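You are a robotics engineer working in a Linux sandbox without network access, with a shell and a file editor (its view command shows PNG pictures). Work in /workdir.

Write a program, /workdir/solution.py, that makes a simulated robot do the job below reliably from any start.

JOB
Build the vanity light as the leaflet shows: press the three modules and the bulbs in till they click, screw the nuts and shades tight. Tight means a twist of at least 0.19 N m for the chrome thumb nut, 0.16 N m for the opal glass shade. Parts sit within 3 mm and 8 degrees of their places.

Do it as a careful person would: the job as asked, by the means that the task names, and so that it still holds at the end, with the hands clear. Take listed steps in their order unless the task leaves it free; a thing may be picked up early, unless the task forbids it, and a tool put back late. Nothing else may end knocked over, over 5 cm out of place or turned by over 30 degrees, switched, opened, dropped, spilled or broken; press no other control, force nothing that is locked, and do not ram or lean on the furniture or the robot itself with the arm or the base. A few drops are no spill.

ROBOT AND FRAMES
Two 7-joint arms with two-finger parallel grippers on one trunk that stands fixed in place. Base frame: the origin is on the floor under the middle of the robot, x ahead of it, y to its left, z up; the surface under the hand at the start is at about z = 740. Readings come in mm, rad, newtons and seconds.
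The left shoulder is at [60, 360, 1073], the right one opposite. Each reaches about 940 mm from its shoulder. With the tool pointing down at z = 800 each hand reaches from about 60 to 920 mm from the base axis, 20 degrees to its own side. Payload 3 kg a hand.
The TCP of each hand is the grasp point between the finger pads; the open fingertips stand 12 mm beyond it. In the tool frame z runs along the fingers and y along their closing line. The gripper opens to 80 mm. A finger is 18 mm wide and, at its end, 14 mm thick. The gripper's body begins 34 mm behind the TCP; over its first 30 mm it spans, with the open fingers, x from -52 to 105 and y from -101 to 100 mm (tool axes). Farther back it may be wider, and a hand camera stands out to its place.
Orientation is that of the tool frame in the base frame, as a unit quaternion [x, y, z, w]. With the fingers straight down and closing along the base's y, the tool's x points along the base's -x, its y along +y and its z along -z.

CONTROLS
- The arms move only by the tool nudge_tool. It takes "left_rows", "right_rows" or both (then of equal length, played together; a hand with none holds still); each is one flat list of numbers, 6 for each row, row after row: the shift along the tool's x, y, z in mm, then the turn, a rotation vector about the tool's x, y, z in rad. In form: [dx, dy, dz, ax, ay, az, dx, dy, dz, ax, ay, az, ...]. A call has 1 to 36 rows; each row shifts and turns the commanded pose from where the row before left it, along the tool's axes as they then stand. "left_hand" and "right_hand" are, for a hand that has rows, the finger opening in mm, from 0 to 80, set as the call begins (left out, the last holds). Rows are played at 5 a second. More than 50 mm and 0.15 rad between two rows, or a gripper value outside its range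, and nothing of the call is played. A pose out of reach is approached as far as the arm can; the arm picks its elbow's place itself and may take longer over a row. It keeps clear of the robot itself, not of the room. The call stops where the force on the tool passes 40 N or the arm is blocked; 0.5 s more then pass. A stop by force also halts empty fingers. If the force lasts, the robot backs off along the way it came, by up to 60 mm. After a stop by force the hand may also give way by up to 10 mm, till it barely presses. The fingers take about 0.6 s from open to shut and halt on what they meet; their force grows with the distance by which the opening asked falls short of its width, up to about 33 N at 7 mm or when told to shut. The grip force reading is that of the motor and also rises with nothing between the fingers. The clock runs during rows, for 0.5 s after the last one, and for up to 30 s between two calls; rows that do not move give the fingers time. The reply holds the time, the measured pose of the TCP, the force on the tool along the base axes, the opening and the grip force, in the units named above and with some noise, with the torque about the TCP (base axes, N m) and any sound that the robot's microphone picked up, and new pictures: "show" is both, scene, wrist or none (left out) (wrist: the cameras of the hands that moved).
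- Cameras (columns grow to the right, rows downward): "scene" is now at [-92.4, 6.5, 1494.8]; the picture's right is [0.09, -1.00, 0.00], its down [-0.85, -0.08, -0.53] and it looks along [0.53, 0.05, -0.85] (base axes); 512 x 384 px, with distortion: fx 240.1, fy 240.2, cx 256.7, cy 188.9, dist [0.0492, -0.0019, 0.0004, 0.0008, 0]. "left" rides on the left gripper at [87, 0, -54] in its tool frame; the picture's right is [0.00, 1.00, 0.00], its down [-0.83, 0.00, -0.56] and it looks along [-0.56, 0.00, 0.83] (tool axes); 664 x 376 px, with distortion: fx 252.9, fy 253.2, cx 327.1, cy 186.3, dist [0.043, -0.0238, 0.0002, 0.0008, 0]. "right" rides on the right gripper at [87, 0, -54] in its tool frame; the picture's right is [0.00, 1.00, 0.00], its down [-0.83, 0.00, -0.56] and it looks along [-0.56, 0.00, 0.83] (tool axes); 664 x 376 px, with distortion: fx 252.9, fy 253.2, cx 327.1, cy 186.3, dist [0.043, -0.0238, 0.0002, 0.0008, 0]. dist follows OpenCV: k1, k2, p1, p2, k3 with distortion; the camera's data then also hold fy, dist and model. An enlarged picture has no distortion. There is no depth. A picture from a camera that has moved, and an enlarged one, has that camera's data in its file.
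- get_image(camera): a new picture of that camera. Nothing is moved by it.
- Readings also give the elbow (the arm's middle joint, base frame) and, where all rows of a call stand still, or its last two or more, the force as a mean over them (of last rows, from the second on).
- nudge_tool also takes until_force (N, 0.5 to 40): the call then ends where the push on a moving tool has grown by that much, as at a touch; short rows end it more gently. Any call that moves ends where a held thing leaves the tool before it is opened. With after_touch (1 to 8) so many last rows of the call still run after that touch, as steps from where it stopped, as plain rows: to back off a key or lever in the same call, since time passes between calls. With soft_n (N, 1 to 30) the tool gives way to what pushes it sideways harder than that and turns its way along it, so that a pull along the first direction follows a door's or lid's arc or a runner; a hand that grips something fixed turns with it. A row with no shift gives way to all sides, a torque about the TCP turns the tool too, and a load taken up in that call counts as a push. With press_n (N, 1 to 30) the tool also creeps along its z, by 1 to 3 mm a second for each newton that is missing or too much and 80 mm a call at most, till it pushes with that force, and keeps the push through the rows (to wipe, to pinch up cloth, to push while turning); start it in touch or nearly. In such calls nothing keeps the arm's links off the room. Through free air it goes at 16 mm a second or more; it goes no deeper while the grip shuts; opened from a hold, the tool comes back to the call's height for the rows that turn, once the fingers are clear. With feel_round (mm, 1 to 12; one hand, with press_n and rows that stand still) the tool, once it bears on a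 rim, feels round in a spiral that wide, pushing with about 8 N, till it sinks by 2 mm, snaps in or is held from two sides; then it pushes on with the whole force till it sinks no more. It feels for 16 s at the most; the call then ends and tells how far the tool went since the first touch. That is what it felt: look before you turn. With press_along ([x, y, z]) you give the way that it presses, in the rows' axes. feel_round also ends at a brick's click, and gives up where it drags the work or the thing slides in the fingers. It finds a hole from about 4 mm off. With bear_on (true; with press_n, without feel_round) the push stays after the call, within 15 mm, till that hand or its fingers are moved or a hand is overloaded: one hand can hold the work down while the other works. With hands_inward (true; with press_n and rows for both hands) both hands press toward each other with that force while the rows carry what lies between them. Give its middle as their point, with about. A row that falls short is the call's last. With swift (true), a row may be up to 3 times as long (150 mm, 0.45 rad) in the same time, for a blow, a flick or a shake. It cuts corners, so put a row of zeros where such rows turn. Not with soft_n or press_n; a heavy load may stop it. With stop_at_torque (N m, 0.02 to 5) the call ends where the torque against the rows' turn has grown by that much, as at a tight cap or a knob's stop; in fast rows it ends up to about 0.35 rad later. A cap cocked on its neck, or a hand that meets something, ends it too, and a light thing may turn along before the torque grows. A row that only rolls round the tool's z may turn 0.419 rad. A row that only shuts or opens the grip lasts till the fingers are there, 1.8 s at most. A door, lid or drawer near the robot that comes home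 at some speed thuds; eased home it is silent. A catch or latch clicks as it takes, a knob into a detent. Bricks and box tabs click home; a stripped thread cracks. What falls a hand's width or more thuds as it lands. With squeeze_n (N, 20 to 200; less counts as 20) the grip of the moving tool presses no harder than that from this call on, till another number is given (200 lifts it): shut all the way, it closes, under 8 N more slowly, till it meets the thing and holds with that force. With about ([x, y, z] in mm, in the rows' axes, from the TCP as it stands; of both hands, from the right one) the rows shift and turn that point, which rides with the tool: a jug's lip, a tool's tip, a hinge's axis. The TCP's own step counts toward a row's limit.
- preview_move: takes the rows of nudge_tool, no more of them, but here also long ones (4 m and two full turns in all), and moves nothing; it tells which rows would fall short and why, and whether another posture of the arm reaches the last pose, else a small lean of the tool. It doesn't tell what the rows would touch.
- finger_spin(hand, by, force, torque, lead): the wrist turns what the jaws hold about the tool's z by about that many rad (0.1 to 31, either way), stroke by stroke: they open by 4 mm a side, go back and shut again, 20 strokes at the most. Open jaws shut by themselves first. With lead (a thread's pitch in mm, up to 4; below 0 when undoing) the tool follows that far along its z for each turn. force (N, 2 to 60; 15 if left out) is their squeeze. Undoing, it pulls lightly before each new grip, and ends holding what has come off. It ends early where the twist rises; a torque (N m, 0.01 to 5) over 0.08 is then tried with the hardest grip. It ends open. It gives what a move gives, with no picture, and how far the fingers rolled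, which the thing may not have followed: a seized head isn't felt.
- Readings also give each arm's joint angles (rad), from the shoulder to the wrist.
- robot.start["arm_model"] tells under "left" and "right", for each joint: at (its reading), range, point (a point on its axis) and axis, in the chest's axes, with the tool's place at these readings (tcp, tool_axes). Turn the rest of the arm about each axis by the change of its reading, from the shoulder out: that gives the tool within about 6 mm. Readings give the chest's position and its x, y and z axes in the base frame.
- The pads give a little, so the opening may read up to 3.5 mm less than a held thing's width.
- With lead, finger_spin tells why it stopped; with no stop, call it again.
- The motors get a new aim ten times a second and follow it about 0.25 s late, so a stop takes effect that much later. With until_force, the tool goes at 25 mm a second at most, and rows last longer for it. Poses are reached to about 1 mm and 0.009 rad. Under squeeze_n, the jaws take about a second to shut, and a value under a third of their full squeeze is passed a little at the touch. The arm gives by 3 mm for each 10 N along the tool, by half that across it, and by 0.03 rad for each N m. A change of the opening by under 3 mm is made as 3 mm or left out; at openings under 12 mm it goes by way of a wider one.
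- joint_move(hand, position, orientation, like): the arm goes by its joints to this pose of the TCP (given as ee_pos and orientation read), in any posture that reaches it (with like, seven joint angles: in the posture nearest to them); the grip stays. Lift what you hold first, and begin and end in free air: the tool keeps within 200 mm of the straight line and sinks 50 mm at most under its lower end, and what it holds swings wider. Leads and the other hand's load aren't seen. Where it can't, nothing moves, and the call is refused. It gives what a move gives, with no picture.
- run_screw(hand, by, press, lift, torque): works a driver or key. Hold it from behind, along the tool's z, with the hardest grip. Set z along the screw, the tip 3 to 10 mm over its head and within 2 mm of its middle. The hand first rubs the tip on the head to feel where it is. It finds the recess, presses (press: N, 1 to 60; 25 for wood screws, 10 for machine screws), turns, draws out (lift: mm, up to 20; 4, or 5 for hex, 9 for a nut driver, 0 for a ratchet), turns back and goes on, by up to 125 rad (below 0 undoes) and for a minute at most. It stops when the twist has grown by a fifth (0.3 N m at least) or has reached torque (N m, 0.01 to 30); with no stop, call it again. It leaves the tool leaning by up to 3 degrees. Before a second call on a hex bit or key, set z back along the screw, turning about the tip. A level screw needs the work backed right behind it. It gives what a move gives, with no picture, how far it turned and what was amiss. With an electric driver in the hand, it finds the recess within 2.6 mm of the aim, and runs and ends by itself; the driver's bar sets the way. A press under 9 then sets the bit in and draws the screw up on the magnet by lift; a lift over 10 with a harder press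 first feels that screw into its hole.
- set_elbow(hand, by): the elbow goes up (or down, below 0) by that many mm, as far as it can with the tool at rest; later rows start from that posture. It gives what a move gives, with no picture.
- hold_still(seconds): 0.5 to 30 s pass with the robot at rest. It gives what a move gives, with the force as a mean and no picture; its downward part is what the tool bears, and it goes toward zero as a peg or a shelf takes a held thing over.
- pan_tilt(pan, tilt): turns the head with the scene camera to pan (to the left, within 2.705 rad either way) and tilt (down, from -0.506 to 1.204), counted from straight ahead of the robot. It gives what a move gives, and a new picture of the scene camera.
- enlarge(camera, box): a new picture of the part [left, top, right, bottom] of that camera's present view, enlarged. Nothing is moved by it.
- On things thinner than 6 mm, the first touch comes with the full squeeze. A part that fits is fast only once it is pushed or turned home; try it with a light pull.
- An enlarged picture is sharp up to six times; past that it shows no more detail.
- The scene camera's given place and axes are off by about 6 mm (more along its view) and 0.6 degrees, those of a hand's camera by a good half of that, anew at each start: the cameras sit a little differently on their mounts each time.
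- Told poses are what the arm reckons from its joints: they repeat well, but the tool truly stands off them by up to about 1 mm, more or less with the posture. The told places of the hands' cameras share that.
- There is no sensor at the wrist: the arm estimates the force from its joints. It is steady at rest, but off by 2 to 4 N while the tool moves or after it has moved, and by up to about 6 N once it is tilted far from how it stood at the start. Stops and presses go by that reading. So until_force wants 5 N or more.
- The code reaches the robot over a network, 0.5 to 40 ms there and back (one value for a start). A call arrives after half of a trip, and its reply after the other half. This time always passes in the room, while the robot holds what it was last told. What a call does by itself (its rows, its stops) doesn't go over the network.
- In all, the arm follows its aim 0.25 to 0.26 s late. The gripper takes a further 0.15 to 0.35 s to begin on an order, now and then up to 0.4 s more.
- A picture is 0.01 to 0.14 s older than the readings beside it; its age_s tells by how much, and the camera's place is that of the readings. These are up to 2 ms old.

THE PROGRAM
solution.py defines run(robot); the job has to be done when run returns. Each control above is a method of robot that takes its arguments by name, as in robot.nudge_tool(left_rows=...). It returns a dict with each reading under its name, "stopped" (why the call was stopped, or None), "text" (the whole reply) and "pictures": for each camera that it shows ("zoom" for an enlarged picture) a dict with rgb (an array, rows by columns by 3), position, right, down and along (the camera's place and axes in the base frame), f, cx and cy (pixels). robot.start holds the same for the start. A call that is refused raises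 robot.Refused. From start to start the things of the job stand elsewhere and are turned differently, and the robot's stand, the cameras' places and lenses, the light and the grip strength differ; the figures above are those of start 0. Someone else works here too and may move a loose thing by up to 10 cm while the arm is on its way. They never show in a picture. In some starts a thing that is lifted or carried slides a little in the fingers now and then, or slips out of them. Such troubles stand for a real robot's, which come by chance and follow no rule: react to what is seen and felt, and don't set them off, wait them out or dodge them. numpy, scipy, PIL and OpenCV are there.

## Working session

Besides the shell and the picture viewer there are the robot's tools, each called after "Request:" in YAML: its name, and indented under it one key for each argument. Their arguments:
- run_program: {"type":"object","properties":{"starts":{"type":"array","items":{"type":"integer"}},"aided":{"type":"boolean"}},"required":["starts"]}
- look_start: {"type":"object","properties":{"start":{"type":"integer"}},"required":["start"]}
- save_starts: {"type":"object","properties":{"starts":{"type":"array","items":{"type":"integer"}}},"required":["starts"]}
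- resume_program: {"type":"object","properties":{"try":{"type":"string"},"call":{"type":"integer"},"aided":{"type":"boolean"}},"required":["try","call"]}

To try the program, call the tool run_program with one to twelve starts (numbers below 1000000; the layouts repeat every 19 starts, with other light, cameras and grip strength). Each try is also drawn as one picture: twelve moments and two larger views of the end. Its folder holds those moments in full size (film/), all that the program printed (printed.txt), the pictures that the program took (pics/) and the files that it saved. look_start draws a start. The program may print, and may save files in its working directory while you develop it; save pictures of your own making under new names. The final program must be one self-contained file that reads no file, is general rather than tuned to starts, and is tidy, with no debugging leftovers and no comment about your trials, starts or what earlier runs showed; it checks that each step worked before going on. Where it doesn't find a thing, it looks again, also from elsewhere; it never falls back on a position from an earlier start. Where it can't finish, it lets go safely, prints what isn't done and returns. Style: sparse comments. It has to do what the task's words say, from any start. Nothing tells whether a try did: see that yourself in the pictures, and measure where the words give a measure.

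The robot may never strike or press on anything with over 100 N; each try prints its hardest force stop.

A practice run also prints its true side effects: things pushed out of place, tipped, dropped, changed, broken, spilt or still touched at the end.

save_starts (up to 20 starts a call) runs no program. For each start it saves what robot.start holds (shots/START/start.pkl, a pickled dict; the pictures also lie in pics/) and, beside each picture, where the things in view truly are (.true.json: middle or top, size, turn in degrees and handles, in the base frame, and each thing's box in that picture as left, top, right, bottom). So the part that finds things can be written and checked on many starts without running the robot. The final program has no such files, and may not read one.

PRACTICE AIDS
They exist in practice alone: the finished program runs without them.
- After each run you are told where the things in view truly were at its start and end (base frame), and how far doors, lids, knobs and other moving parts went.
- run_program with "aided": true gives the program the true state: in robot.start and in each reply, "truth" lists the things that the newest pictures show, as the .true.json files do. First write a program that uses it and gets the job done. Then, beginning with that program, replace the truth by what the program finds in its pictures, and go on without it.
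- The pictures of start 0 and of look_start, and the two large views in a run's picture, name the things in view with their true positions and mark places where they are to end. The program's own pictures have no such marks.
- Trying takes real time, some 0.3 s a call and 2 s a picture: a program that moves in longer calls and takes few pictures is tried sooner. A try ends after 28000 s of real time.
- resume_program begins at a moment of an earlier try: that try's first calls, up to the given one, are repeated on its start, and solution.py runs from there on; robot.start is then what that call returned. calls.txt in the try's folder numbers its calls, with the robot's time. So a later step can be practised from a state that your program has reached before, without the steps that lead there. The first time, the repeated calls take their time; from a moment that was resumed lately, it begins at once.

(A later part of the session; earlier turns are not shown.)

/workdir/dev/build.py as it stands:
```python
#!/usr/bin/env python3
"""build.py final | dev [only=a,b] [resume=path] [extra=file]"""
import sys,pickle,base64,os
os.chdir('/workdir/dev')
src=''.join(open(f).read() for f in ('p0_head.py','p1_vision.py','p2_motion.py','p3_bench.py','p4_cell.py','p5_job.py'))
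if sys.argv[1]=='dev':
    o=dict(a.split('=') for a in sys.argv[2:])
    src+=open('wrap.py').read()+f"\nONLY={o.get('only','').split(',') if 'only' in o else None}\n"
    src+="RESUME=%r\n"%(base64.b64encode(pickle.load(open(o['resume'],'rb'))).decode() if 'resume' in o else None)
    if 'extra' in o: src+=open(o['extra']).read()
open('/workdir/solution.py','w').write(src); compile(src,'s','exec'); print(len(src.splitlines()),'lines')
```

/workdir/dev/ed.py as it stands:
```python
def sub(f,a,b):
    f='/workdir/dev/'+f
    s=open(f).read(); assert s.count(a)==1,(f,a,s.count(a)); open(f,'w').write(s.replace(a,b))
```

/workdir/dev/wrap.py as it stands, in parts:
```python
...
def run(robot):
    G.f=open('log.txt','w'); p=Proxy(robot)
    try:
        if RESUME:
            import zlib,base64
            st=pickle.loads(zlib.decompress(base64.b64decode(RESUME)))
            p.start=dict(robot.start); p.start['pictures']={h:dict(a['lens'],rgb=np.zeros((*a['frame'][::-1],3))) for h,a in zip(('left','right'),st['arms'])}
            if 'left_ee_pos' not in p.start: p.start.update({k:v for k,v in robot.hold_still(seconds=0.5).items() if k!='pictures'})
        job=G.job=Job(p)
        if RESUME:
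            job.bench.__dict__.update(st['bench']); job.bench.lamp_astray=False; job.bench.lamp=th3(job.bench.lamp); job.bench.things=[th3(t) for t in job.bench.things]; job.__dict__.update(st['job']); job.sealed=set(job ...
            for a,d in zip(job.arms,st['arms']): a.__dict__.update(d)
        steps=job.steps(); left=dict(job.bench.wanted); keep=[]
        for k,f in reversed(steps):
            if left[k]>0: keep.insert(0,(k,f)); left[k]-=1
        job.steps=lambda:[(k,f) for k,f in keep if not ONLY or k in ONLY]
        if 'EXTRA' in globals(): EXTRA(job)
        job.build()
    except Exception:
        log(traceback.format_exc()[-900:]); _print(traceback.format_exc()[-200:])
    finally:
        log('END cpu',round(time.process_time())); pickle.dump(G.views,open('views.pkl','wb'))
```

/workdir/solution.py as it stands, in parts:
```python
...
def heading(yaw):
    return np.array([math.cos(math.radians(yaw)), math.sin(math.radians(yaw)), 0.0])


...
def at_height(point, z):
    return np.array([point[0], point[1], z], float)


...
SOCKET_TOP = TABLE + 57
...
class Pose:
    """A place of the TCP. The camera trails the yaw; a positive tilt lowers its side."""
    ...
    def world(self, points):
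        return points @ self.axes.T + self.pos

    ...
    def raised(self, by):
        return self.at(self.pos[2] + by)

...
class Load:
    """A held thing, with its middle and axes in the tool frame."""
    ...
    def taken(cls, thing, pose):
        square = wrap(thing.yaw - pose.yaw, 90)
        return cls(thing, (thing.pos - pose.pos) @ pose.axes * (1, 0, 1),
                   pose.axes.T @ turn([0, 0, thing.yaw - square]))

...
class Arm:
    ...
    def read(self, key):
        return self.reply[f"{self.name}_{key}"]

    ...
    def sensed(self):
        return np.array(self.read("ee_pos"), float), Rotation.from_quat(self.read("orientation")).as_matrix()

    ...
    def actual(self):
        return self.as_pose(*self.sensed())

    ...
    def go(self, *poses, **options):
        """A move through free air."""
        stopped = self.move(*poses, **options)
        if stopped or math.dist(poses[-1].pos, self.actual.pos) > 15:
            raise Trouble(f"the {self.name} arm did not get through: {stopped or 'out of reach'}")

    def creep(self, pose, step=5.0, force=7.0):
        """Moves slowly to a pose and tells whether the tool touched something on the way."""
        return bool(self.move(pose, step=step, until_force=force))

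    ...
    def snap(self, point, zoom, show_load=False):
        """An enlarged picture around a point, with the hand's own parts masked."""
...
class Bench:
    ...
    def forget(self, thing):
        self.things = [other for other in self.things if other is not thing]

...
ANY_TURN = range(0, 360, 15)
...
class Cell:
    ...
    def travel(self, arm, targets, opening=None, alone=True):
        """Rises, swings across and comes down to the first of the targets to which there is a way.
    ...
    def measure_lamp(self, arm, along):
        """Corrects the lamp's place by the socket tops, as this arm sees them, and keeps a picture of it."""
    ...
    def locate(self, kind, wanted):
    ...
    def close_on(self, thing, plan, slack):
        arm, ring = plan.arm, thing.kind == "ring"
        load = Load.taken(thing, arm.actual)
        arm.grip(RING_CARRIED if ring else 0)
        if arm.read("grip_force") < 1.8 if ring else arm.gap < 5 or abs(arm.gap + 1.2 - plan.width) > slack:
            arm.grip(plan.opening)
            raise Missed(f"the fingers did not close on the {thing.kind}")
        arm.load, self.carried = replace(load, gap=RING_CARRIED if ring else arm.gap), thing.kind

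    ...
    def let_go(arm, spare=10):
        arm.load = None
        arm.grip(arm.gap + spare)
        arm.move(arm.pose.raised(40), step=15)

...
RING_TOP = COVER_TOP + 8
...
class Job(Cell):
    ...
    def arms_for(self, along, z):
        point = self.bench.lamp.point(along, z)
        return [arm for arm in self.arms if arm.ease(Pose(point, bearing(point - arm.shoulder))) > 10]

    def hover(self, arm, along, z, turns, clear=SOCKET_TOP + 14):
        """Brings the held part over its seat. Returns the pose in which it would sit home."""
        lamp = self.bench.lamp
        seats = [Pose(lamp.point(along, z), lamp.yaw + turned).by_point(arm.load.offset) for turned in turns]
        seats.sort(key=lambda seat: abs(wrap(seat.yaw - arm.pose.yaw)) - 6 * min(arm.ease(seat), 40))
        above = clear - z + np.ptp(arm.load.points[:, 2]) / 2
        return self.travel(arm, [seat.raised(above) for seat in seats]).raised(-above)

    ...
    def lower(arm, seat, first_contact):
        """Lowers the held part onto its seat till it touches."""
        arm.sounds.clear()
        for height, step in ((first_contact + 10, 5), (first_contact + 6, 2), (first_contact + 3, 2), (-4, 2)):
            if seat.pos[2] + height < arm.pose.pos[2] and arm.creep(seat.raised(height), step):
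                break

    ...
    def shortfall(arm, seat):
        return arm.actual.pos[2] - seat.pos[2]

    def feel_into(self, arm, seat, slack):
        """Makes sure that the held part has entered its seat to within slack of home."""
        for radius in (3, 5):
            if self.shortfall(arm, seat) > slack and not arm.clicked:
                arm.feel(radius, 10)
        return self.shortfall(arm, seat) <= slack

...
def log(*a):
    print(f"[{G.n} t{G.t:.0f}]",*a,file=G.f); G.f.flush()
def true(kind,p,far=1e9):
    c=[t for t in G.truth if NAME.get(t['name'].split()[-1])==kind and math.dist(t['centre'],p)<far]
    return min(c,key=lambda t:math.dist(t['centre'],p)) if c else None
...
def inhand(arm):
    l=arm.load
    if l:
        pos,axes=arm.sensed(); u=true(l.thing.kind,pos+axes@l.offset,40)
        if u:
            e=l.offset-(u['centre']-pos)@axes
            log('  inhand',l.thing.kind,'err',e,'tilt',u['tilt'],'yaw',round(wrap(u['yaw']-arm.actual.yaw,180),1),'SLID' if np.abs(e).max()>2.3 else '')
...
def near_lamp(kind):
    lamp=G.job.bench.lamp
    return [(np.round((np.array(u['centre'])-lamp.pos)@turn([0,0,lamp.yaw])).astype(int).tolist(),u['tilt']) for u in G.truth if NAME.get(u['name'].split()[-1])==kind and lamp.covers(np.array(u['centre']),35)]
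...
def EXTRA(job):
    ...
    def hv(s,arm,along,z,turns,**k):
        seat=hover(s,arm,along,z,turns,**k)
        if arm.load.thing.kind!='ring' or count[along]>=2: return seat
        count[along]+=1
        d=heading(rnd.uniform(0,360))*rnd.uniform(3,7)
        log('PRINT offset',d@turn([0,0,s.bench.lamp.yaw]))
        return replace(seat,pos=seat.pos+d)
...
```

```bash
cd /workdir/dev; grep -n -i "ring" v026/p4_cell.py v026/p2_motion.py | grep -v -i -E "bearing|wring" ; grep -h -A3 "picked ring" ../runs/026_*/log.txt | grep -E "picked" | awk '{print $6,$7}' | tr '\n' ';'; echo; grep -E "^\[(18[3-9]|19[0-2]) " ../runs/031_start42/log.txt | sed 's/ q \[[^]]*\]//' | cut -c1-150; grep -h -E "touch .* ring" ../runs/026_*/log.txt | cut -d' ' -f4- | cut -c1-40| tr '\n' ';'
```

```text
v026/p4_cell.py:9:GRIP_OVER_TOP = {"cover": -1, "nut": -0.5, "ring": 2, "bulb": -2.5, "shade": -10}
v026/p4_cell.py:11:RING_GAP = 39.5
v026/p4_cell.py:321:        arm.grip(RING_GAP if thing.kind == "ring" else 0)
v026/p4_cell.py:322:        if thing.kind != "ring" and abs(arm.gap + 1.2 - plan.width) > 2.6:
v026/p2_motion.py:41:        """The pose that brings a point of the tool frame to where the TCP is now."""
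39.4 1.4;39.6 1.2;39.6 0.5;39.5 1.7;40.0 2.4;39.6 1.5;39.6 2.1;40.2 1.2;39.9 2.2;39.9 1.4;38.8 1.8;39.5 1.2;39.5 0.8;40.0 2.1;37.7 1.9;38.4 2.0;38.9 1.8;39.6 0.9;39.4 1.5;39.8 0.8;39.8 1.0;37.8 2.3;39.8 1.6;39.8 1.7;39.4 0.5;41.0 5.5;38.6 1.8;37.8 1.2;39.8 1.6;39.8 0.8;39.6 1.8;38.4 1.4;39.6 2.2;39.6 1.4;40.0 2.0;39.6 1.3;39.6 1.3;
[183 t1109]   . r nudge_ [650.2, -167.7, 759.3] F [-1.4, 1.3, 2.1] g 33.6 4.2 {'right_hand': 35.0}  
[184 t1111]   . r nudge_ [649.8, -167.5, 783.6] F [-2.5, 0.1, 1.1] g 33.6 4.3   
[184 t1111] picked ring gap 33.6 4.3 offset [ 0.  -0.   6.2]
[185 t1112]   . r nudge_ [649.7, -167.6, 846.9] F [-1.5, 0.1, -0.5] g 33.6 3.8   
[186 t1114]   . r joint_ [543.0, -250.2, 846.8] F [0.3, 0.5, -1.5] g 33.6 4.2   
[187 t1115]   . r nudge_ [544.0, -249.5, 821.6] F [-1.7, -0.9, -0.6] g 33.6 4.3   
[188 t1116]   . r nudge_ [543.6, -249.1, 813.7] F [-1.0, 0.0, 1.8] g 33.6 3.8 {'until_force': 7.0}  
[189 t1118]   . r nudge_ [543.6, -249.1, 813.8] F [-1.1, -0.1, 1.9] g 39.6 0.1 {'right_hand': 39.7}  
[190 t1119]   . r nudge_ [543.6, -249.3, 811.1] F [-1.3, -1.2, 1.6] g 39.6 0.0 {'until_force': 7.0}  
[191 t1121]   . r nudge_ [544.4, -248.9, 799.1] F [-1.7, 2.0, 2.3] g 39.9 1.1 {'until_force': 7.0} ommanded pose now lies on the row's line, as far al
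[191 t1121] touch right ring 39.9 off [ 0.8  0.8 12.9] dyaw 0.1 yaw -2
[192 t1123]   . r nudge_ [544.2, -250.0, 798.9] F [-2.6, -0.1, 1.2] g 53.9 0.1 {'right_hand': 53.9}  
right ring off [-0.1 -0.2 -0.5] dyaw -0.;right ring off [ 0.2 -0.2 -0.2] dyaw -0.;left ring off [ 0.6 -0.5  0.3] dyaw -0.3;right ring off [0.5 0.1 0.4] dyaw -0.05 ;right ring off [ 0.3 -0.2  1. ] dyaw 0.2;right ring off [-0.1  0.6 20.8] dyaw 0.0;left ring off [ 0.  -0.3  3.4] dyaw -0.0;left ring off [ 0.9 -0.1  2.5] dyaw -0.1;right ring off [0.1 0.4 1.4] dyaw 0.23 y;right ring off [ 0.2  0.6 -0.5] dyaw 0.1;right ring off [ 0.2  0.4 -0.6] dyaw 0.0;left ring off [ 0.  -0.5  3.6] dyaw -0.0;left ring off [-0.1  0.4 11.3] dyaw 0.01;right ring off [0.8 0.4 7.5] dyaw -0.14 ;right ring off [-0.3  0.7  2.1] dyaw -0.;right ring off [ 0.  -0.1  0.4] dyaw -0.;right ring off [ 0.2  0.3 21.3] dyaw -0.;left ring off [ 0.6 -0.1 -1.1] dyaw -0.2;right ring off [0.3 0.5 2.2] dyaw -0.18 ;left ring off [-0.1  0.2  2.6] dyaw -0.1;left ring off [-0.   0.3 20.1] dyaw 0.25;left ring off [ 0.3 -0.4 -0.3] dyaw -0.1;right ring off [ 0.4 -0.2  2.7] dyaw 0.1;left ring off [-0.6 -0.1 10.8] dyaw -0.0;right ring off [ 0.1 -0.3  8.9] dyaw -0.;left ring off [ 0.1  0.1 19.3] dyaw 0.14;left ring off [-0.8 -0.3  2.6] dyaw 0.07;right ring off [ 0.   0.5 13.4] dyaw 0.0;left ring off [ 1.  -0.7  2.3] dyaw -0.2;
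```

```bash
cd /workdir/dev; mkdir -p v031; cp p*.py v031/; cat > x3.py <<'EOF'

def EXTRA(job):
    import random
    rnd=random.SystemRandom()
    def fit_ring(s,along):
        depth=rnd.choice([4,5,6]); 
        thing,plan=s.locate('ring',partial(s.grips,arms=s.arms_for(along,RING_TOP),turns=ANY_TURN))
        arm=plan.arm; s.measure_lamp(arm,along)
        yaw=plan.grip.yaw
        grip=Pose(at_height(thing.pos+16.4*heading(yaw+90),thing.top+12-depth),yaw)
        s.travel(arm,[grip.raised(25)],19)
        arm.snap(thing.pos,2)
        t=arm.creep(grip.raised(8)) or arm.creep(grip,2)
        load=Load.taken(thing,arm.actual); load.offset[:2]=0,-16.4
        arm.grip(0); arm.load=replace(load,gap=arm.gap); s.bench.forget(thing)
        log('PRINT depth',depth,'touched',t,'gap',arm.gap,arm.read('grip_force'),arm.actual.pos-grip.pos)
        arm.go(grip.raised(25),step=12); arm.snap(arm.actual.world(load.offset),3,show_load=True)
        seat=s.hover(arm,along,SOCKET_TOP+depth-4,(-90,90),clear=SOCKET_TOP+14); arm.snap(arm.actual.world(load.offset),3,show_load=True)
        d=heading(rnd.uniform(0,360))*OFF; seat=replace(seat,pos=seat.pos+d)
        s.lower(arm,seat,8-depth)
        pos,axes=arm.sensed(); u=true('ring',pos,60)
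        log('PRINT off',d,'short',round(s.shortfall(arm,seat),1),near_lamp('ring'),arm.read('force'))
        s.let_go(arm,7)
        log('PRINT result',near_lamp('ring'))
    Job.fit_ring=fit_ring
OFF=0
EOF
./build.py dev only=ring resume=/workdir/runs/027_start42/state_359.pkl extra=x3.py; python3 -m py_compile ../solution.py
```

```text
1890 lines
```

Request:
resume_program:
  try: "027_start42"
  call: 359
  aided: true

```text
start 42: the program ran to its end; ended at 1461 s after 414 calls; force stops 0; side effects: none; picture: runs/032_start42/film.png
truly, at the start (base frame, mm): lamp base middle [551.0, -102.0, 768.0], turned -92.0 degrees; chrome cover middle [411.0, -63.0, 755.0], turned 77.0 degrees; black seal ring middle [682.0, -25.0, 753.0], turned -103.0 degrees; black seal ring middle [666.0, -97.0, 753.0], turned -103.0 degrees; black seal ring middle [650.0, -169.0, 753.0], turned -103.0 degrees; black dimmer module middle [676.0, -398.0, 750.0], turned -119.0 degrees; red fuse carrier middle [463.0, -543.0, 748.0], turned 64.0 degrees; blue terminal block middle [394.0, -515.0, 749.0], turned 66.0 degrees; chrome thumb nut middle [410.0, -326.0, 748.0], turned -61.0 degrees; chrome thumb nut middle [669.0, 86.0, 748.0], turned 120.0 degrees; capsule bulb middle [607.0, -582.0, 748.0], turned -106.0 degrees; capsule bulb middle [648.0, -308.0, 748.0], turned -122.0 degrees; capsule bulb middle [416.0, -398.0, 748.0], turned 89.0 degrees; opal glass shade middle [811.0, 143.0, 767.0], turned -50.0 degrees; opal glass shade middle [726.0, 294.0, 767.0], turned 134.0 degrees; opal glass shade middle [495.0, 262.0, 767.0], turned 106.0 degrees
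truly, at the end (base frame, mm): lamp base middle [549.0, -101.0, 768.0], turned -92.0 degrees; chrome cover middle [548.0, -100.0, 761.0], turned 88.0 degrees; black seal ring middle [556.0, 100.0, 780.0], turned 73.0 degrees; black seal ring middle [548.0, -57.0, 787.0], turned 167.0 degrees; black seal ring middle [546.0, -205.0, 787.0], turned 165.0 degrees; chrome thumb nut middle [552.0, -26.0, 784.0], turned -42.0 degrees; chrome thumb nut middle [547.0, -176.0, 784.0], turned 114.0 degrees; capsule bulb middle [607.0, -582.0, 748.0], turned -106.0 degrees; capsule bulb middle [648.0, -308.0, 748.0], turned -122.0 degrees; capsule bulb middle [416.0, -398.0, 748.0], turned 89.0 degrees; opal glass shade middle [811.0, 143.0, 767.0], turned -50.0 degrees; opal glass shade middle [726.0, 294.0, 767.0], turned 134.0 degrees; opal glass shade middle [495.0, 262.0, 767.0], turned 106.0 degrees
the ring does not lie on the cover; trying again
the ring does not lie on the cover; trying again
the fingers did not close on the ring; trying again
the ring does not lie on the cover; trying again
the vanity light is built
```

```bash
cd /workdir/dev; ./L 032_start42 | cut -c1-150 | grep -v -E "survey|plan|lamp \[|picked" | head -80
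```

```text
[0 t0] ===== fit_ring(-150.0,) cpu 0
[7 t866] sight right ring flat [ 649.5 -167.7  753. ] yaw -2.0 sc 0.95 err [-0.5  1.3  0. ] 0.0
[27 t893] touch right ring 39.8 off [-0.1  0.4 13.8] dyaw -0.35 yaw -2
[32 t901] probe 12.7 [([-147, 0, 52], 34)]
[33 t901] lean 35 (86, 34)
[40 t912] probe 13.8 [([-147, 0, 52], 35)]
[41 t912] lean 50 (86, 35)
[48 t923] probe 15.0 [([-146, -1, 52], 38)]
[49 t923] lean 50 (72, 38)
[53 t930] PRINT the ring does not lie on the cover; trying again
[57 t934] stray ring flat [ 544.8 -245.2  780. ] yaw 0.0 sc 0.73 err [ -1.2  -0.2 -14. ] 0.0 | true [([-145, -2, 51], 45)]
[62 t941] probe 16.0 [([-145, -2, 51], 45)]
[63 t941] lean 70 (69, 45)
[71 t956] probe 0.6 [([-105, 0, 44], 159)]
[75 t963] probe 2.4 [([-105, 0, 44], 159)]
[99 t991] ===== fit_ring(0.0,) cpu 7
[102 t1000] sight right ring flat [670.4 -96.3 753. ] yaw 7.0 sc 0.96 err [-0.6  1.7  0. ] 0.0
[122 t1027] touch right ring 39.6 off [ 0.4  0.3 10.7] dyaw 0.12 yaw -2
[127 t1035] probe 16.4 [([6, -1, 52], 47), ([-105, -1, 44], 159)]
[128 t1035] lean 80 (83, 47)
[136 t1050] probe 0.4 [([43, 3, 44], 159), ([-105, -1, 44], 159)]
[140 t1057] probe 2.8 [([43, 3, 44], 159), ([-105, -1, 44], 159)]
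[140 t1057] ===== fit_ring(150.0,) cpu 8
[144 t1063] sight right ring flat [697.9 -28.4 753. ] yaw 9.5 sc 0.56 err [-0.1  1.6  1. ] 0.0
[164 t1091] touch right ring 39.8 off [ 1.   0.2 -1.9] dyaw -0.31 yaw -2
[170 t1101] probe 0.3 [([42, 2, 44], 159), ([-106, -1, 44], 159)]
[174 t1108] probe -7.5 [([42, 2, 44], 159), ([-106, -1, 44], 159)]
[174 t1108] PRINT the ring does not lie on the cover; trying again
[178 t1112] stray ring flat [ 603.2 -183.3  744. ] yaw 0.0 sc 0.53 | true [([43, 2, 44], 159), ([-105, -1, 44], 159)]
[178 t1112] PRINT take_away ring flat [ 603.2 -183.3  744. ] yaw 0.0 sc 0.53 [([43, 2, 44], 159), ([-105, -1, 44], 159)]
[187 t1127] stray NONE | true [([42, 2, 44], 159), ([-106, -1, 44], 159)]
[238 t1200] sight right ring flat [698.1 -25.8 753. ] yaw 3.5 sc 0.76 err [0.1 1.2 3. ] 0.0
[250 t1214] PRINT the fingers did not close on the ring; trying again
[284 t1275] sight left NONE
[294 t1290] sight left ring flat [697.6 -21.2 753. ] yaw 0.9 sc 0.48 err [-1.4 -0.2  4. ] 0.0
[313 t1315] touch left ring 39.8 off [ 0.8 -0.1 23.6] dyaw 0.37 yaw -2
[318 t1322] probe 15.5 [([151, 4, 52], 45), ([43, 1, 44], 159), ([-105, -2, 44], 159)]
[319 t1322] lean 140 (164, 45)
[327 t1338] probe -0.1 [([153, 58, 1], 180), ([43, 1, 44], 159), ([-105, -2, 44], 159)]
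[331 t1345] probe -8.0 [([153, 58, 1], 180), ([43, 1, 44], 159), ([-105, -2, 44], 159)]
[331 t1345] PRINT the ring does not lie on the cover; trying again
[335 t1350] stray ring flat [504.4  56.8 744. ] yaw 0.0 sc 0.68 err [10.4  1.8  0. ] 0.0 | true [([153, 58, 1], 180), ([43, 1, 44], 159), ([-105, -2, 
[335 t1350] PRINT take_away ring flat [504.4  56.8 744. ] yaw 0.0 sc 0.68 err [10.4  1.8  0. ] 0.0 [([153, 58, 1], 180), ([43, 1, 44], 159), ([-105, -
[335 t1350] PRINT took away ring [([494.0, 55.0, 744.0], 180), ([548.0, -57.0, 787.0], 159), ([546.0, -205.0, 787.0], 159)]
[338 t1352] stray ring flat [504.5  56.6 744. ] yaw 0.0 sc 0.68 err [10.5  1.6  0. ] 0.0 | true [([153, 58, 1], 180), ([43, 1, 44], 159), ([-105, -2, 
[338 t1352] PRINT take_away ring flat [504.5  56.6 744. ] yaw 0.0 sc 0.68 err [10.5  1.6  0. ] 0.0 [([153, 58, 1], 180), ([43, 1, 44], 159), ([-105, -
[338 t1352] PRINT took away ring [([494.0, 55.0, 744.0], 180), ([548.0, -57.0, 787.0], 159), ([546.0, -205.0, 787.0], 159)]
[341 t1354] stray ring flat [504.4  56.4 744. ] yaw 0.0 sc 0.69 err [10.4  1.4  0. ] 0.0 | true [([153, 58, 1], 180), ([43, 1, 44], 159), ([-105, -2, 
[341 t1354] PRINT take_away ring flat [504.4  56.4 744. ] yaw 0.0 sc 0.69 err [10.4  1.4  0. ] 0.0 [([153, 58, 1], 180), ([43, 1, 44], 159), ([-105, -
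[341 t1354] PRINT took away ring [([494.0, 55.0, 744.0], 180), ([548.0, -57.0, 787.0], 159), ([546.0, -205.0, 787.0], 159)]
[344 t1356] stray ring flat [504.5  56.5 744. ] yaw 0.0 sc 0.69 err [10.5  1.5  0. ] 0.0 | true [([153, 58, 1], 180), ([43, 1, 44], 159), ([-105, -2, 
[344 t1356] PRINT take_away ring flat [504.5  56.5 744. ] yaw 0.0 sc 0.69 err [10.5  1.5  0. ] 0.0 [([153, 58, 1], 180), ([43, 1, 44], 159), ([-105, -
[344 t1356] PRINT took away ring [([494.0, 55.0, 744.0], 180), ([548.0, -57.0, 787.0], 159), ([546.0, -205.0, 787.0], 159)]
[370 t1391] sight left ring flat [492.6  56.9 744. ] yaw 5.6 sc 0.97 err [-1.4  1.9  0. ] 0.0
[390 t1423] touch left ring 39.4 off [0.8 0.1 7.5] dyaw -0.21 yaw 178
[395 t1430] probe 15.9 [([156, -2, 52], 133), ([43, 0, 44], 159), ([-105, -2, 44], 159)]
[396 t1430] lean 90 (68, 133)
[404 t1446] probe -0.1 [([200, -4, 37], 0), ([43, 0, 44], 159), ([-105, -2, 44], 159)]
[408 t1452] probe -0.2 [([200, -3, 37], 0), ([43, 0, 44], 159), ([-105, -2, 44], 159)]
[414 t1461] PRINT the vanity light is built
[414 t1461] END cpu 27
```

```bash
cd /workdir/dev; python3 - <<'EOF'
from ed import sub
sub('wrap.py',"""        if 'EXTRA' in globals(): EXTRA(job)
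""","")
sub('wrap.py',"""        steps=job.steps(); left""","""        if 'EXTRA' in globals(): EXTRA(job)
        steps=job.steps(); left""")
EOF
./build.py dev only=ring resume=/workdir/runs/027_start42/state_359.pkl extra=x3.py; python3 -m py_compile ../solution.py
```

```text
1890 lines
```

Request:
resume_program:
  try: "027_start42"
  call: 359
  aided: true

```text
start 42: the program ran to its end; ended at 967 s after 89 calls; force stops 0; side effects: none; picture: runs/033_start42/film.png
truly, at the start (base frame, mm): lamp base middle [551.0, -102.0, 768.0], turned -92.0 degrees; chrome cover middle [411.0, -63.0, 755.0], turned 77.0 degrees; black seal ring middle [682.0, -25.0, 753.0], turned -103.0 degrees; black seal ring middle [666.0, -97.0, 753.0], turned -103.0 degrees; black seal ring middle [650.0, -169.0, 753.0], turned -103.0 degrees; black dimmer module middle [676.0, -398.0, 750.0], turned -119.0 degrees; red fuse carrier middle [463.0, -543.0, 748.0], turned 64.0 degrees; blue terminal block middle [394.0, -515.0, 749.0], turned 66.0 degrees; chrome thumb nut middle [410.0, -326.0, 748.0], turned -61.0 degrees; chrome thumb nut middle [669.0, 86.0, 748.0], turned 120.0 degrees; capsule bulb middle [607.0, -582.0, 748.0], turned -106.0 degrees; capsule bulb middle [648.0, -308.0, 748.0], turned -122.0 degrees; capsule bulb middle [416.0, -398.0, 748.0], turned 89.0 degrees; opal glass shade middle [811.0, 143.0, 767.0], turned -50.0 degrees; opal glass shade middle [726.0, 294.0, 767.0], turned 134.0 degrees; opal glass shade middle [495.0, 262.0, 767.0], turned 106.0 degrees
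truly, at the end (base frame, mm): lamp base middle [549.0, -101.0, 768.0], turned -92.0 degrees; chrome cover middle [548.0, -101.0, 761.0], turned 88.0 degrees; black seal ring middle [554.0, 48.0, 780.0], turned -101.0 degrees; black seal ring middle [549.0, -102.0, 780.0], turned -125.0 degrees; black seal ring middle [545.0, -251.0, 780.0], turned -157.0 degrees; chrome thumb nut middle [551.0, -26.0, 784.0], turned -42.0 degrees; chrome thumb nut middle [546.0, -176.0, 784.0], turned 114.0 degrees; capsule bulb middle [607.0, -582.0, 748.0], turned -106.0 degrees; capsule bulb middle [648.0, -308.0, 748.0], turned -122.0 degrees; capsule bulb middle [416.0, -398.0, 748.0], turned 89.0 degrees; opal glass shade middle [811.0, 143.0, 767.0], turned -50.0 degrees; opal glass shade middle [726.0, 294.0, 767.0], turned 134.0 degrees; opal glass shade middle [495.0, 262.0, 767.0], turned 106.0 degrees
the vanity light is built
```

```bash
cd /workdir/dev; ./L 033_start42 | cut -c1-150 | grep -v -E "survey|plan|lamp \[|picked" | head -50
```

```text
[0 t0] ===== fit_ring(-150.0,) cpu 0
[7 t866] sight right ring flat [ 649.5 -167.7  753. ] yaw -2.0 sc 0.95 err [-0.5  1.3  0. ] 0.0
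[18 t880] PRINT depth 5 touched False gap 9.6 33.1 [ 0.4 -0.1  0.4]
[20 t882]   inhand ring err [-0.4  0.2 -0.3] tilt 0 yaw 19.0 
[24 t886]   inhand ring err [-0.6  0.5  0.4] tilt 0 yaw 19.3 
[28 t891]   inhand ring err [-0.8 -0.4  0. ] tilt 0 yaw 19.3 
[28 t891] touch right ring off [ 0.   0.2 -0. ] dyaw -0.14 yaw -2
[28 t891] PRINT off [ 0. -0.  0.] short -0.0 [([-149, 1, 55], 0)] [-1.7, 0.2, 1.7]
[30 t894] PRINT result [([-151, -1, 37], 0)]
[30 t894] ===== fit_ring(0.0,) cpu 1
[34 t900] sight right ring flat [665.3 -94.7 753. ] yaw 7.9 sc 0.96 err [-0.7  1.3  0. ] 0.0
[45 t914] PRINT depth 6 touched False gap 9.6 33.4 [-0.3 -0.2  0.2]
[47 t915]   inhand ring err [0.4 0.5 0. ] tilt 0 yaw 39.8 
[51 t920]   inhand ring err [ 0.9  0.2 -0.1] tilt 0 yaw 39.5 
[55 t925]   inhand ring err [ 0.8  0.2 -0.2] tilt 0 yaw 40.1 
[55 t925] touch right ring off [ 0.3 -0.1  0.1] dyaw 0.1 yaw -2
[55 t925] PRINT off [-0. -0.  0.] short 0.1 [([0, -1, 56], 0), ([-151, -2, 37], 0)] [-0.4, 1.0, 0.9]
[57 t927] PRINT result [([-2, 0, 37], 0), ([-151, -2, 37], 0)]
[57 t927] ===== fit_ring(150.0,) cpu 3
[61 t934] sight right ring flat [681.6 -22.2 753. ] yaw 7.8 sc 0.92 err [-0.4  1.8  0. ] 0.0
[72 t948] PRINT depth 6 touched False gap 10.0 33.0 [0.  0.  0.1]
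[74 t950]   inhand ring err [ 0.1 -0.4 -0.4] tilt 1 yaw 83.2 
[78 t953]   inhand ring err [-0.3 -0.4 -0. ] tilt 0 yaw 83.1 
[82 t958]   inhand ring err [-0.6  0.4 -0.4] tilt 0 yaw 83.1 
[82 t958] touch right ring off [-0.4  0.2  0.4] dyaw 0.13 yaw -2
[82 t958] PRINT off [0. 0. 0.] short 0.4 [([150, 1, 56], 0), ([-2, -1, 37], 0), ([-151, -3, 37], 0)] [-2.0, -1.0, 0.3]
[84 t961] PRINT result [([148, 0, 37], 0), ([-2, -1, 37], 0), ([-151, -3, 37], 0)]
[89 t967] PRINT the vanity light is built
[89 t967] END cpu 4
```

```bash
cd /workdir/dev; python3 - <<'EOF'
from ed import sub
sub('x3.py',"rnd.choice([4,5,6])","5.5")
sub('x3.py',"*OFF;","*{-150:1.5,0:2.5,150:4}[along];")
sub('x3.py',"""        s.let_go(arm,7)""","""        ok=s.feel_into(arm,seat,1.3); log('PRINT felt',ok,arm.actual.pos-seat.pos+d,near_lamp('ring')); inhand(arm)
        s.let_go(arm,7)""")
EOF
./build.py dev only=ring resume=/workdir/runs/027_start42/state_359.pkl extra=x3.py; python3 -m py_compile ../solution.py
```

```text
1891 lines
```

Request:
resume_program:
  try: "027_start42"
  call: 359
  aided: true

```text
start 42: the program ran to its end; ended at 1006 s after 92 calls; force stops 0; side effects: none; picture: runs/034_start42/film.png
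truly, at the start (base frame, mm): lamp base middle [551.0, -102.0, 768.0], turned -92.0 degrees; chrome cover middle [411.0, -63.0, 755.0], turned 77.0 degrees; black seal ring middle [682.0, -25.0, 753.0], turned -103.0 degrees; black seal ring middle [666.0, -97.0, 753.0], turned -103.0 degrees; black seal ring middle [650.0, -169.0, 753.0], turned -103.0 degrees; black dimmer module middle [676.0, -398.0, 750.0], turned -119.0 degrees; red fuse carrier middle [463.0, -543.0, 748.0], turned 64.0 degrees; blue terminal block middle [394.0, -515.0, 749.0], turned 66.0 degrees; chrome thumb nut middle [410.0, -326.0, 748.0], turned -61.0 degrees; chrome thumb nut middle [669.0, 86.0, 748.0], turned 120.0 degrees; capsule bulb middle [607.0, -582.0, 748.0], turned -106.0 degrees; capsule bulb middle [648.0, -308.0, 748.0], turned -122.0 degrees; capsule bulb middle [416.0, -398.0, 748.0], turned 89.0 degrees; opal glass shade middle [811.0, 143.0, 767.0], turned -50.0 degrees; opal glass shade middle [726.0, 294.0, 767.0], turned 134.0 degrees; opal glass shade middle [495.0, 262.0, 767.0], turned 106.0 degrees
truly, at the end (base frame, mm): lamp base middle [548.0, -102.0, 768.0], turned -92.0 degrees; chrome cover middle [547.0, -101.0, 761.0], turned 88.0 degrees; black seal ring middle [553.0, 49.0, 780.0], turned -114.0 degrees; black seal ring middle [547.0, -101.0, 780.0], turned -124.0 degrees; black seal ring middle [542.0, -251.0, 780.0], turned -174.0 degrees; chrome thumb nut middle [550.0, -27.0, 784.0], turned -42.0 degrees; chrome thumb nut middle [545.0, -176.0, 784.0], turned 113.0 degrees; capsule bulb middle [607.0, -582.0, 748.0], turned -106.0 degrees; capsule bulb middle [648.0, -308.0, 748.0], turned -122.0 degrees; capsule bulb middle [416.0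, -398.0, 748.0], turned 89.0 degrees; opal glass shade middle [811.0, 143.0, 767.0], turned -50.0 degrees; opal glass shade middle [726.0, 294.0, 767.0], turned 134.0 degrees; opal glass shade middle [495.0, 262.0, 767.0], turned 106.0 degrees
the vanity light is built
```

```bash
cd /workdir/dev; ./L 034_start42 | cut -c1-150 | grep -v -E "survey|plan|lamp \[|picked" | head -50
```

```text
[0 t0] ===== fit_ring(-150.0,) cpu 0
[7 t866] sight right ring flat [ 649.7 -167.7  753. ] yaw -2.8 sc 0.97 err [-0.3  1.3  0. ] 0.0
[18 t880] PRINT depth 5.5 touched False gap 9.6 33.1 [ 0.3 -0.2  0.6]
[20 t882]   inhand ring err [-1.3  0.   0.3] tilt 0 yaw 19.8 
[24 t886]   inhand ring err [-0.9  0.3 -0.6] tilt 0 yaw 19.3 
[28 t891]   inhand ring err [0.1 0.3 0.1] tilt 0 yaw 19.3 
[28 t891] touch right ring off [ 0.2 -0.2  2.4] dyaw -0.13 yaw -2
[28 t891] PRINT off [-0.9  1.2  0. ] short 2.4 [([-149, 1, 58], 0)] [-1.3, 1.2, 0.3]
[29 t902] feel [-1.1, -3.1, -2.5] it sank and bears again, or is held from two sides []
[29 t902] PRINT felt True [-1.8 -2.  -0.2] [([-152, 3, 56], 2)]
[29 t902]   inhand ring err [0.1 0.3 0.6] tilt 2 yaw 20.1 
[31 t905] PRINT result [([-150, 2, 37], 0)]
[31 t905] ===== fit_ring(0.0,) cpu 2
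[35 t911] sight right ring flat [665.2 -94.6 753. ] yaw 7.5 sc 0.97 err [-0.8  1.4  0. ] 0.0
[46 t925] PRINT depth 5.5 touched False gap 9.6 32.9 [-0.2 -0.2  0.1]
[48 t927]   inhand ring err [ 0.3 -0.2 -0.1] tilt 0 yaw 40.4 
[52 t931]   inhand ring err [ 0.7  0.1 -0.3] tilt 0 yaw 40.4 
[56 t935]   inhand ring err [1.1 0.5 0. ] tilt 0 yaw 40.5 
[56 t935] touch right ring off [ 0.  -0.3  2.5] dyaw -0.06 yaw -2
[56 t935] PRINT off [-2.5 -0.1  0. ] short 2.5 [([-1, 1, 58], 0), ([-150, -1, 37], 0)] [-1.5, -0.8, 3.0]
[57 t946] feel [1.0, 0.4, -1.9] it sank and bears again, or is held from two sides []
[57 t946] PRINT felt True [-1.4  0.2  0.6] [([0, 1, 56], 2), ([-151, -1, 37], 0)]
[57 t946]   inhand ring err [ 0.1 -0.1 -0.4] tilt 2 yaw 40.9 
[59 t948] PRINT result [([-1, 0, 37], 0), ([-151, -1, 37], 0)]
[59 t948] ===== fit_ring(150.0,) cpu 3
[63 t955] sight right ring flat [681.5 -21.7 753. ] yaw 5.7 sc 0.90 err [-0.5  1.3  0. ] 0.0
[74 t969] PRINT depth 5.5 touched False gap 9.6 33.2 [0.2 0.2 0.2]
[76 t971]   inhand ring err [ 0.8 -0.3  0.1] tilt 0 yaw 72.3 
[80 t974]   inhand ring err [ 0.2  0.5 -0.1] tilt 0 yaw 72.2 
[84 t980]   inhand ring err [0.  0.1 0.1] tilt 0 yaw 71.5 
[84 t980] touch right ring off [0.6 0.5 2.5] dyaw -0.04 yaw -2
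[84 t980] PRINT off [-0.1 -4.   0. ] short 2.5 [([146, -1, 58], 0), ([-1, 0, 37], 0), ([-151, -2, 37], 0)] [-1.7, 0.5, 1.5]
[85 t997] feel [0.9, 1.9, -2.2] None []
[85 t997] PRINT felt True [ 1.2 -1.8  0.3] [([148, -1, 56], 2), ([-1, 0, 37], 0), ([-151, -2, 37], 0)]
[85 t997]   inhand ring err [ 0.3 -0.3  0. ] tilt 2 yaw 71.3 
[87 t1000] PRINT result [([149, 0, 37], 0), ([-1, 0, 37], 0), ([-151, -2, 37], 0)]
[92 t1006] PRINT the vanity light is built
[92 t1006] END cpu 4
```

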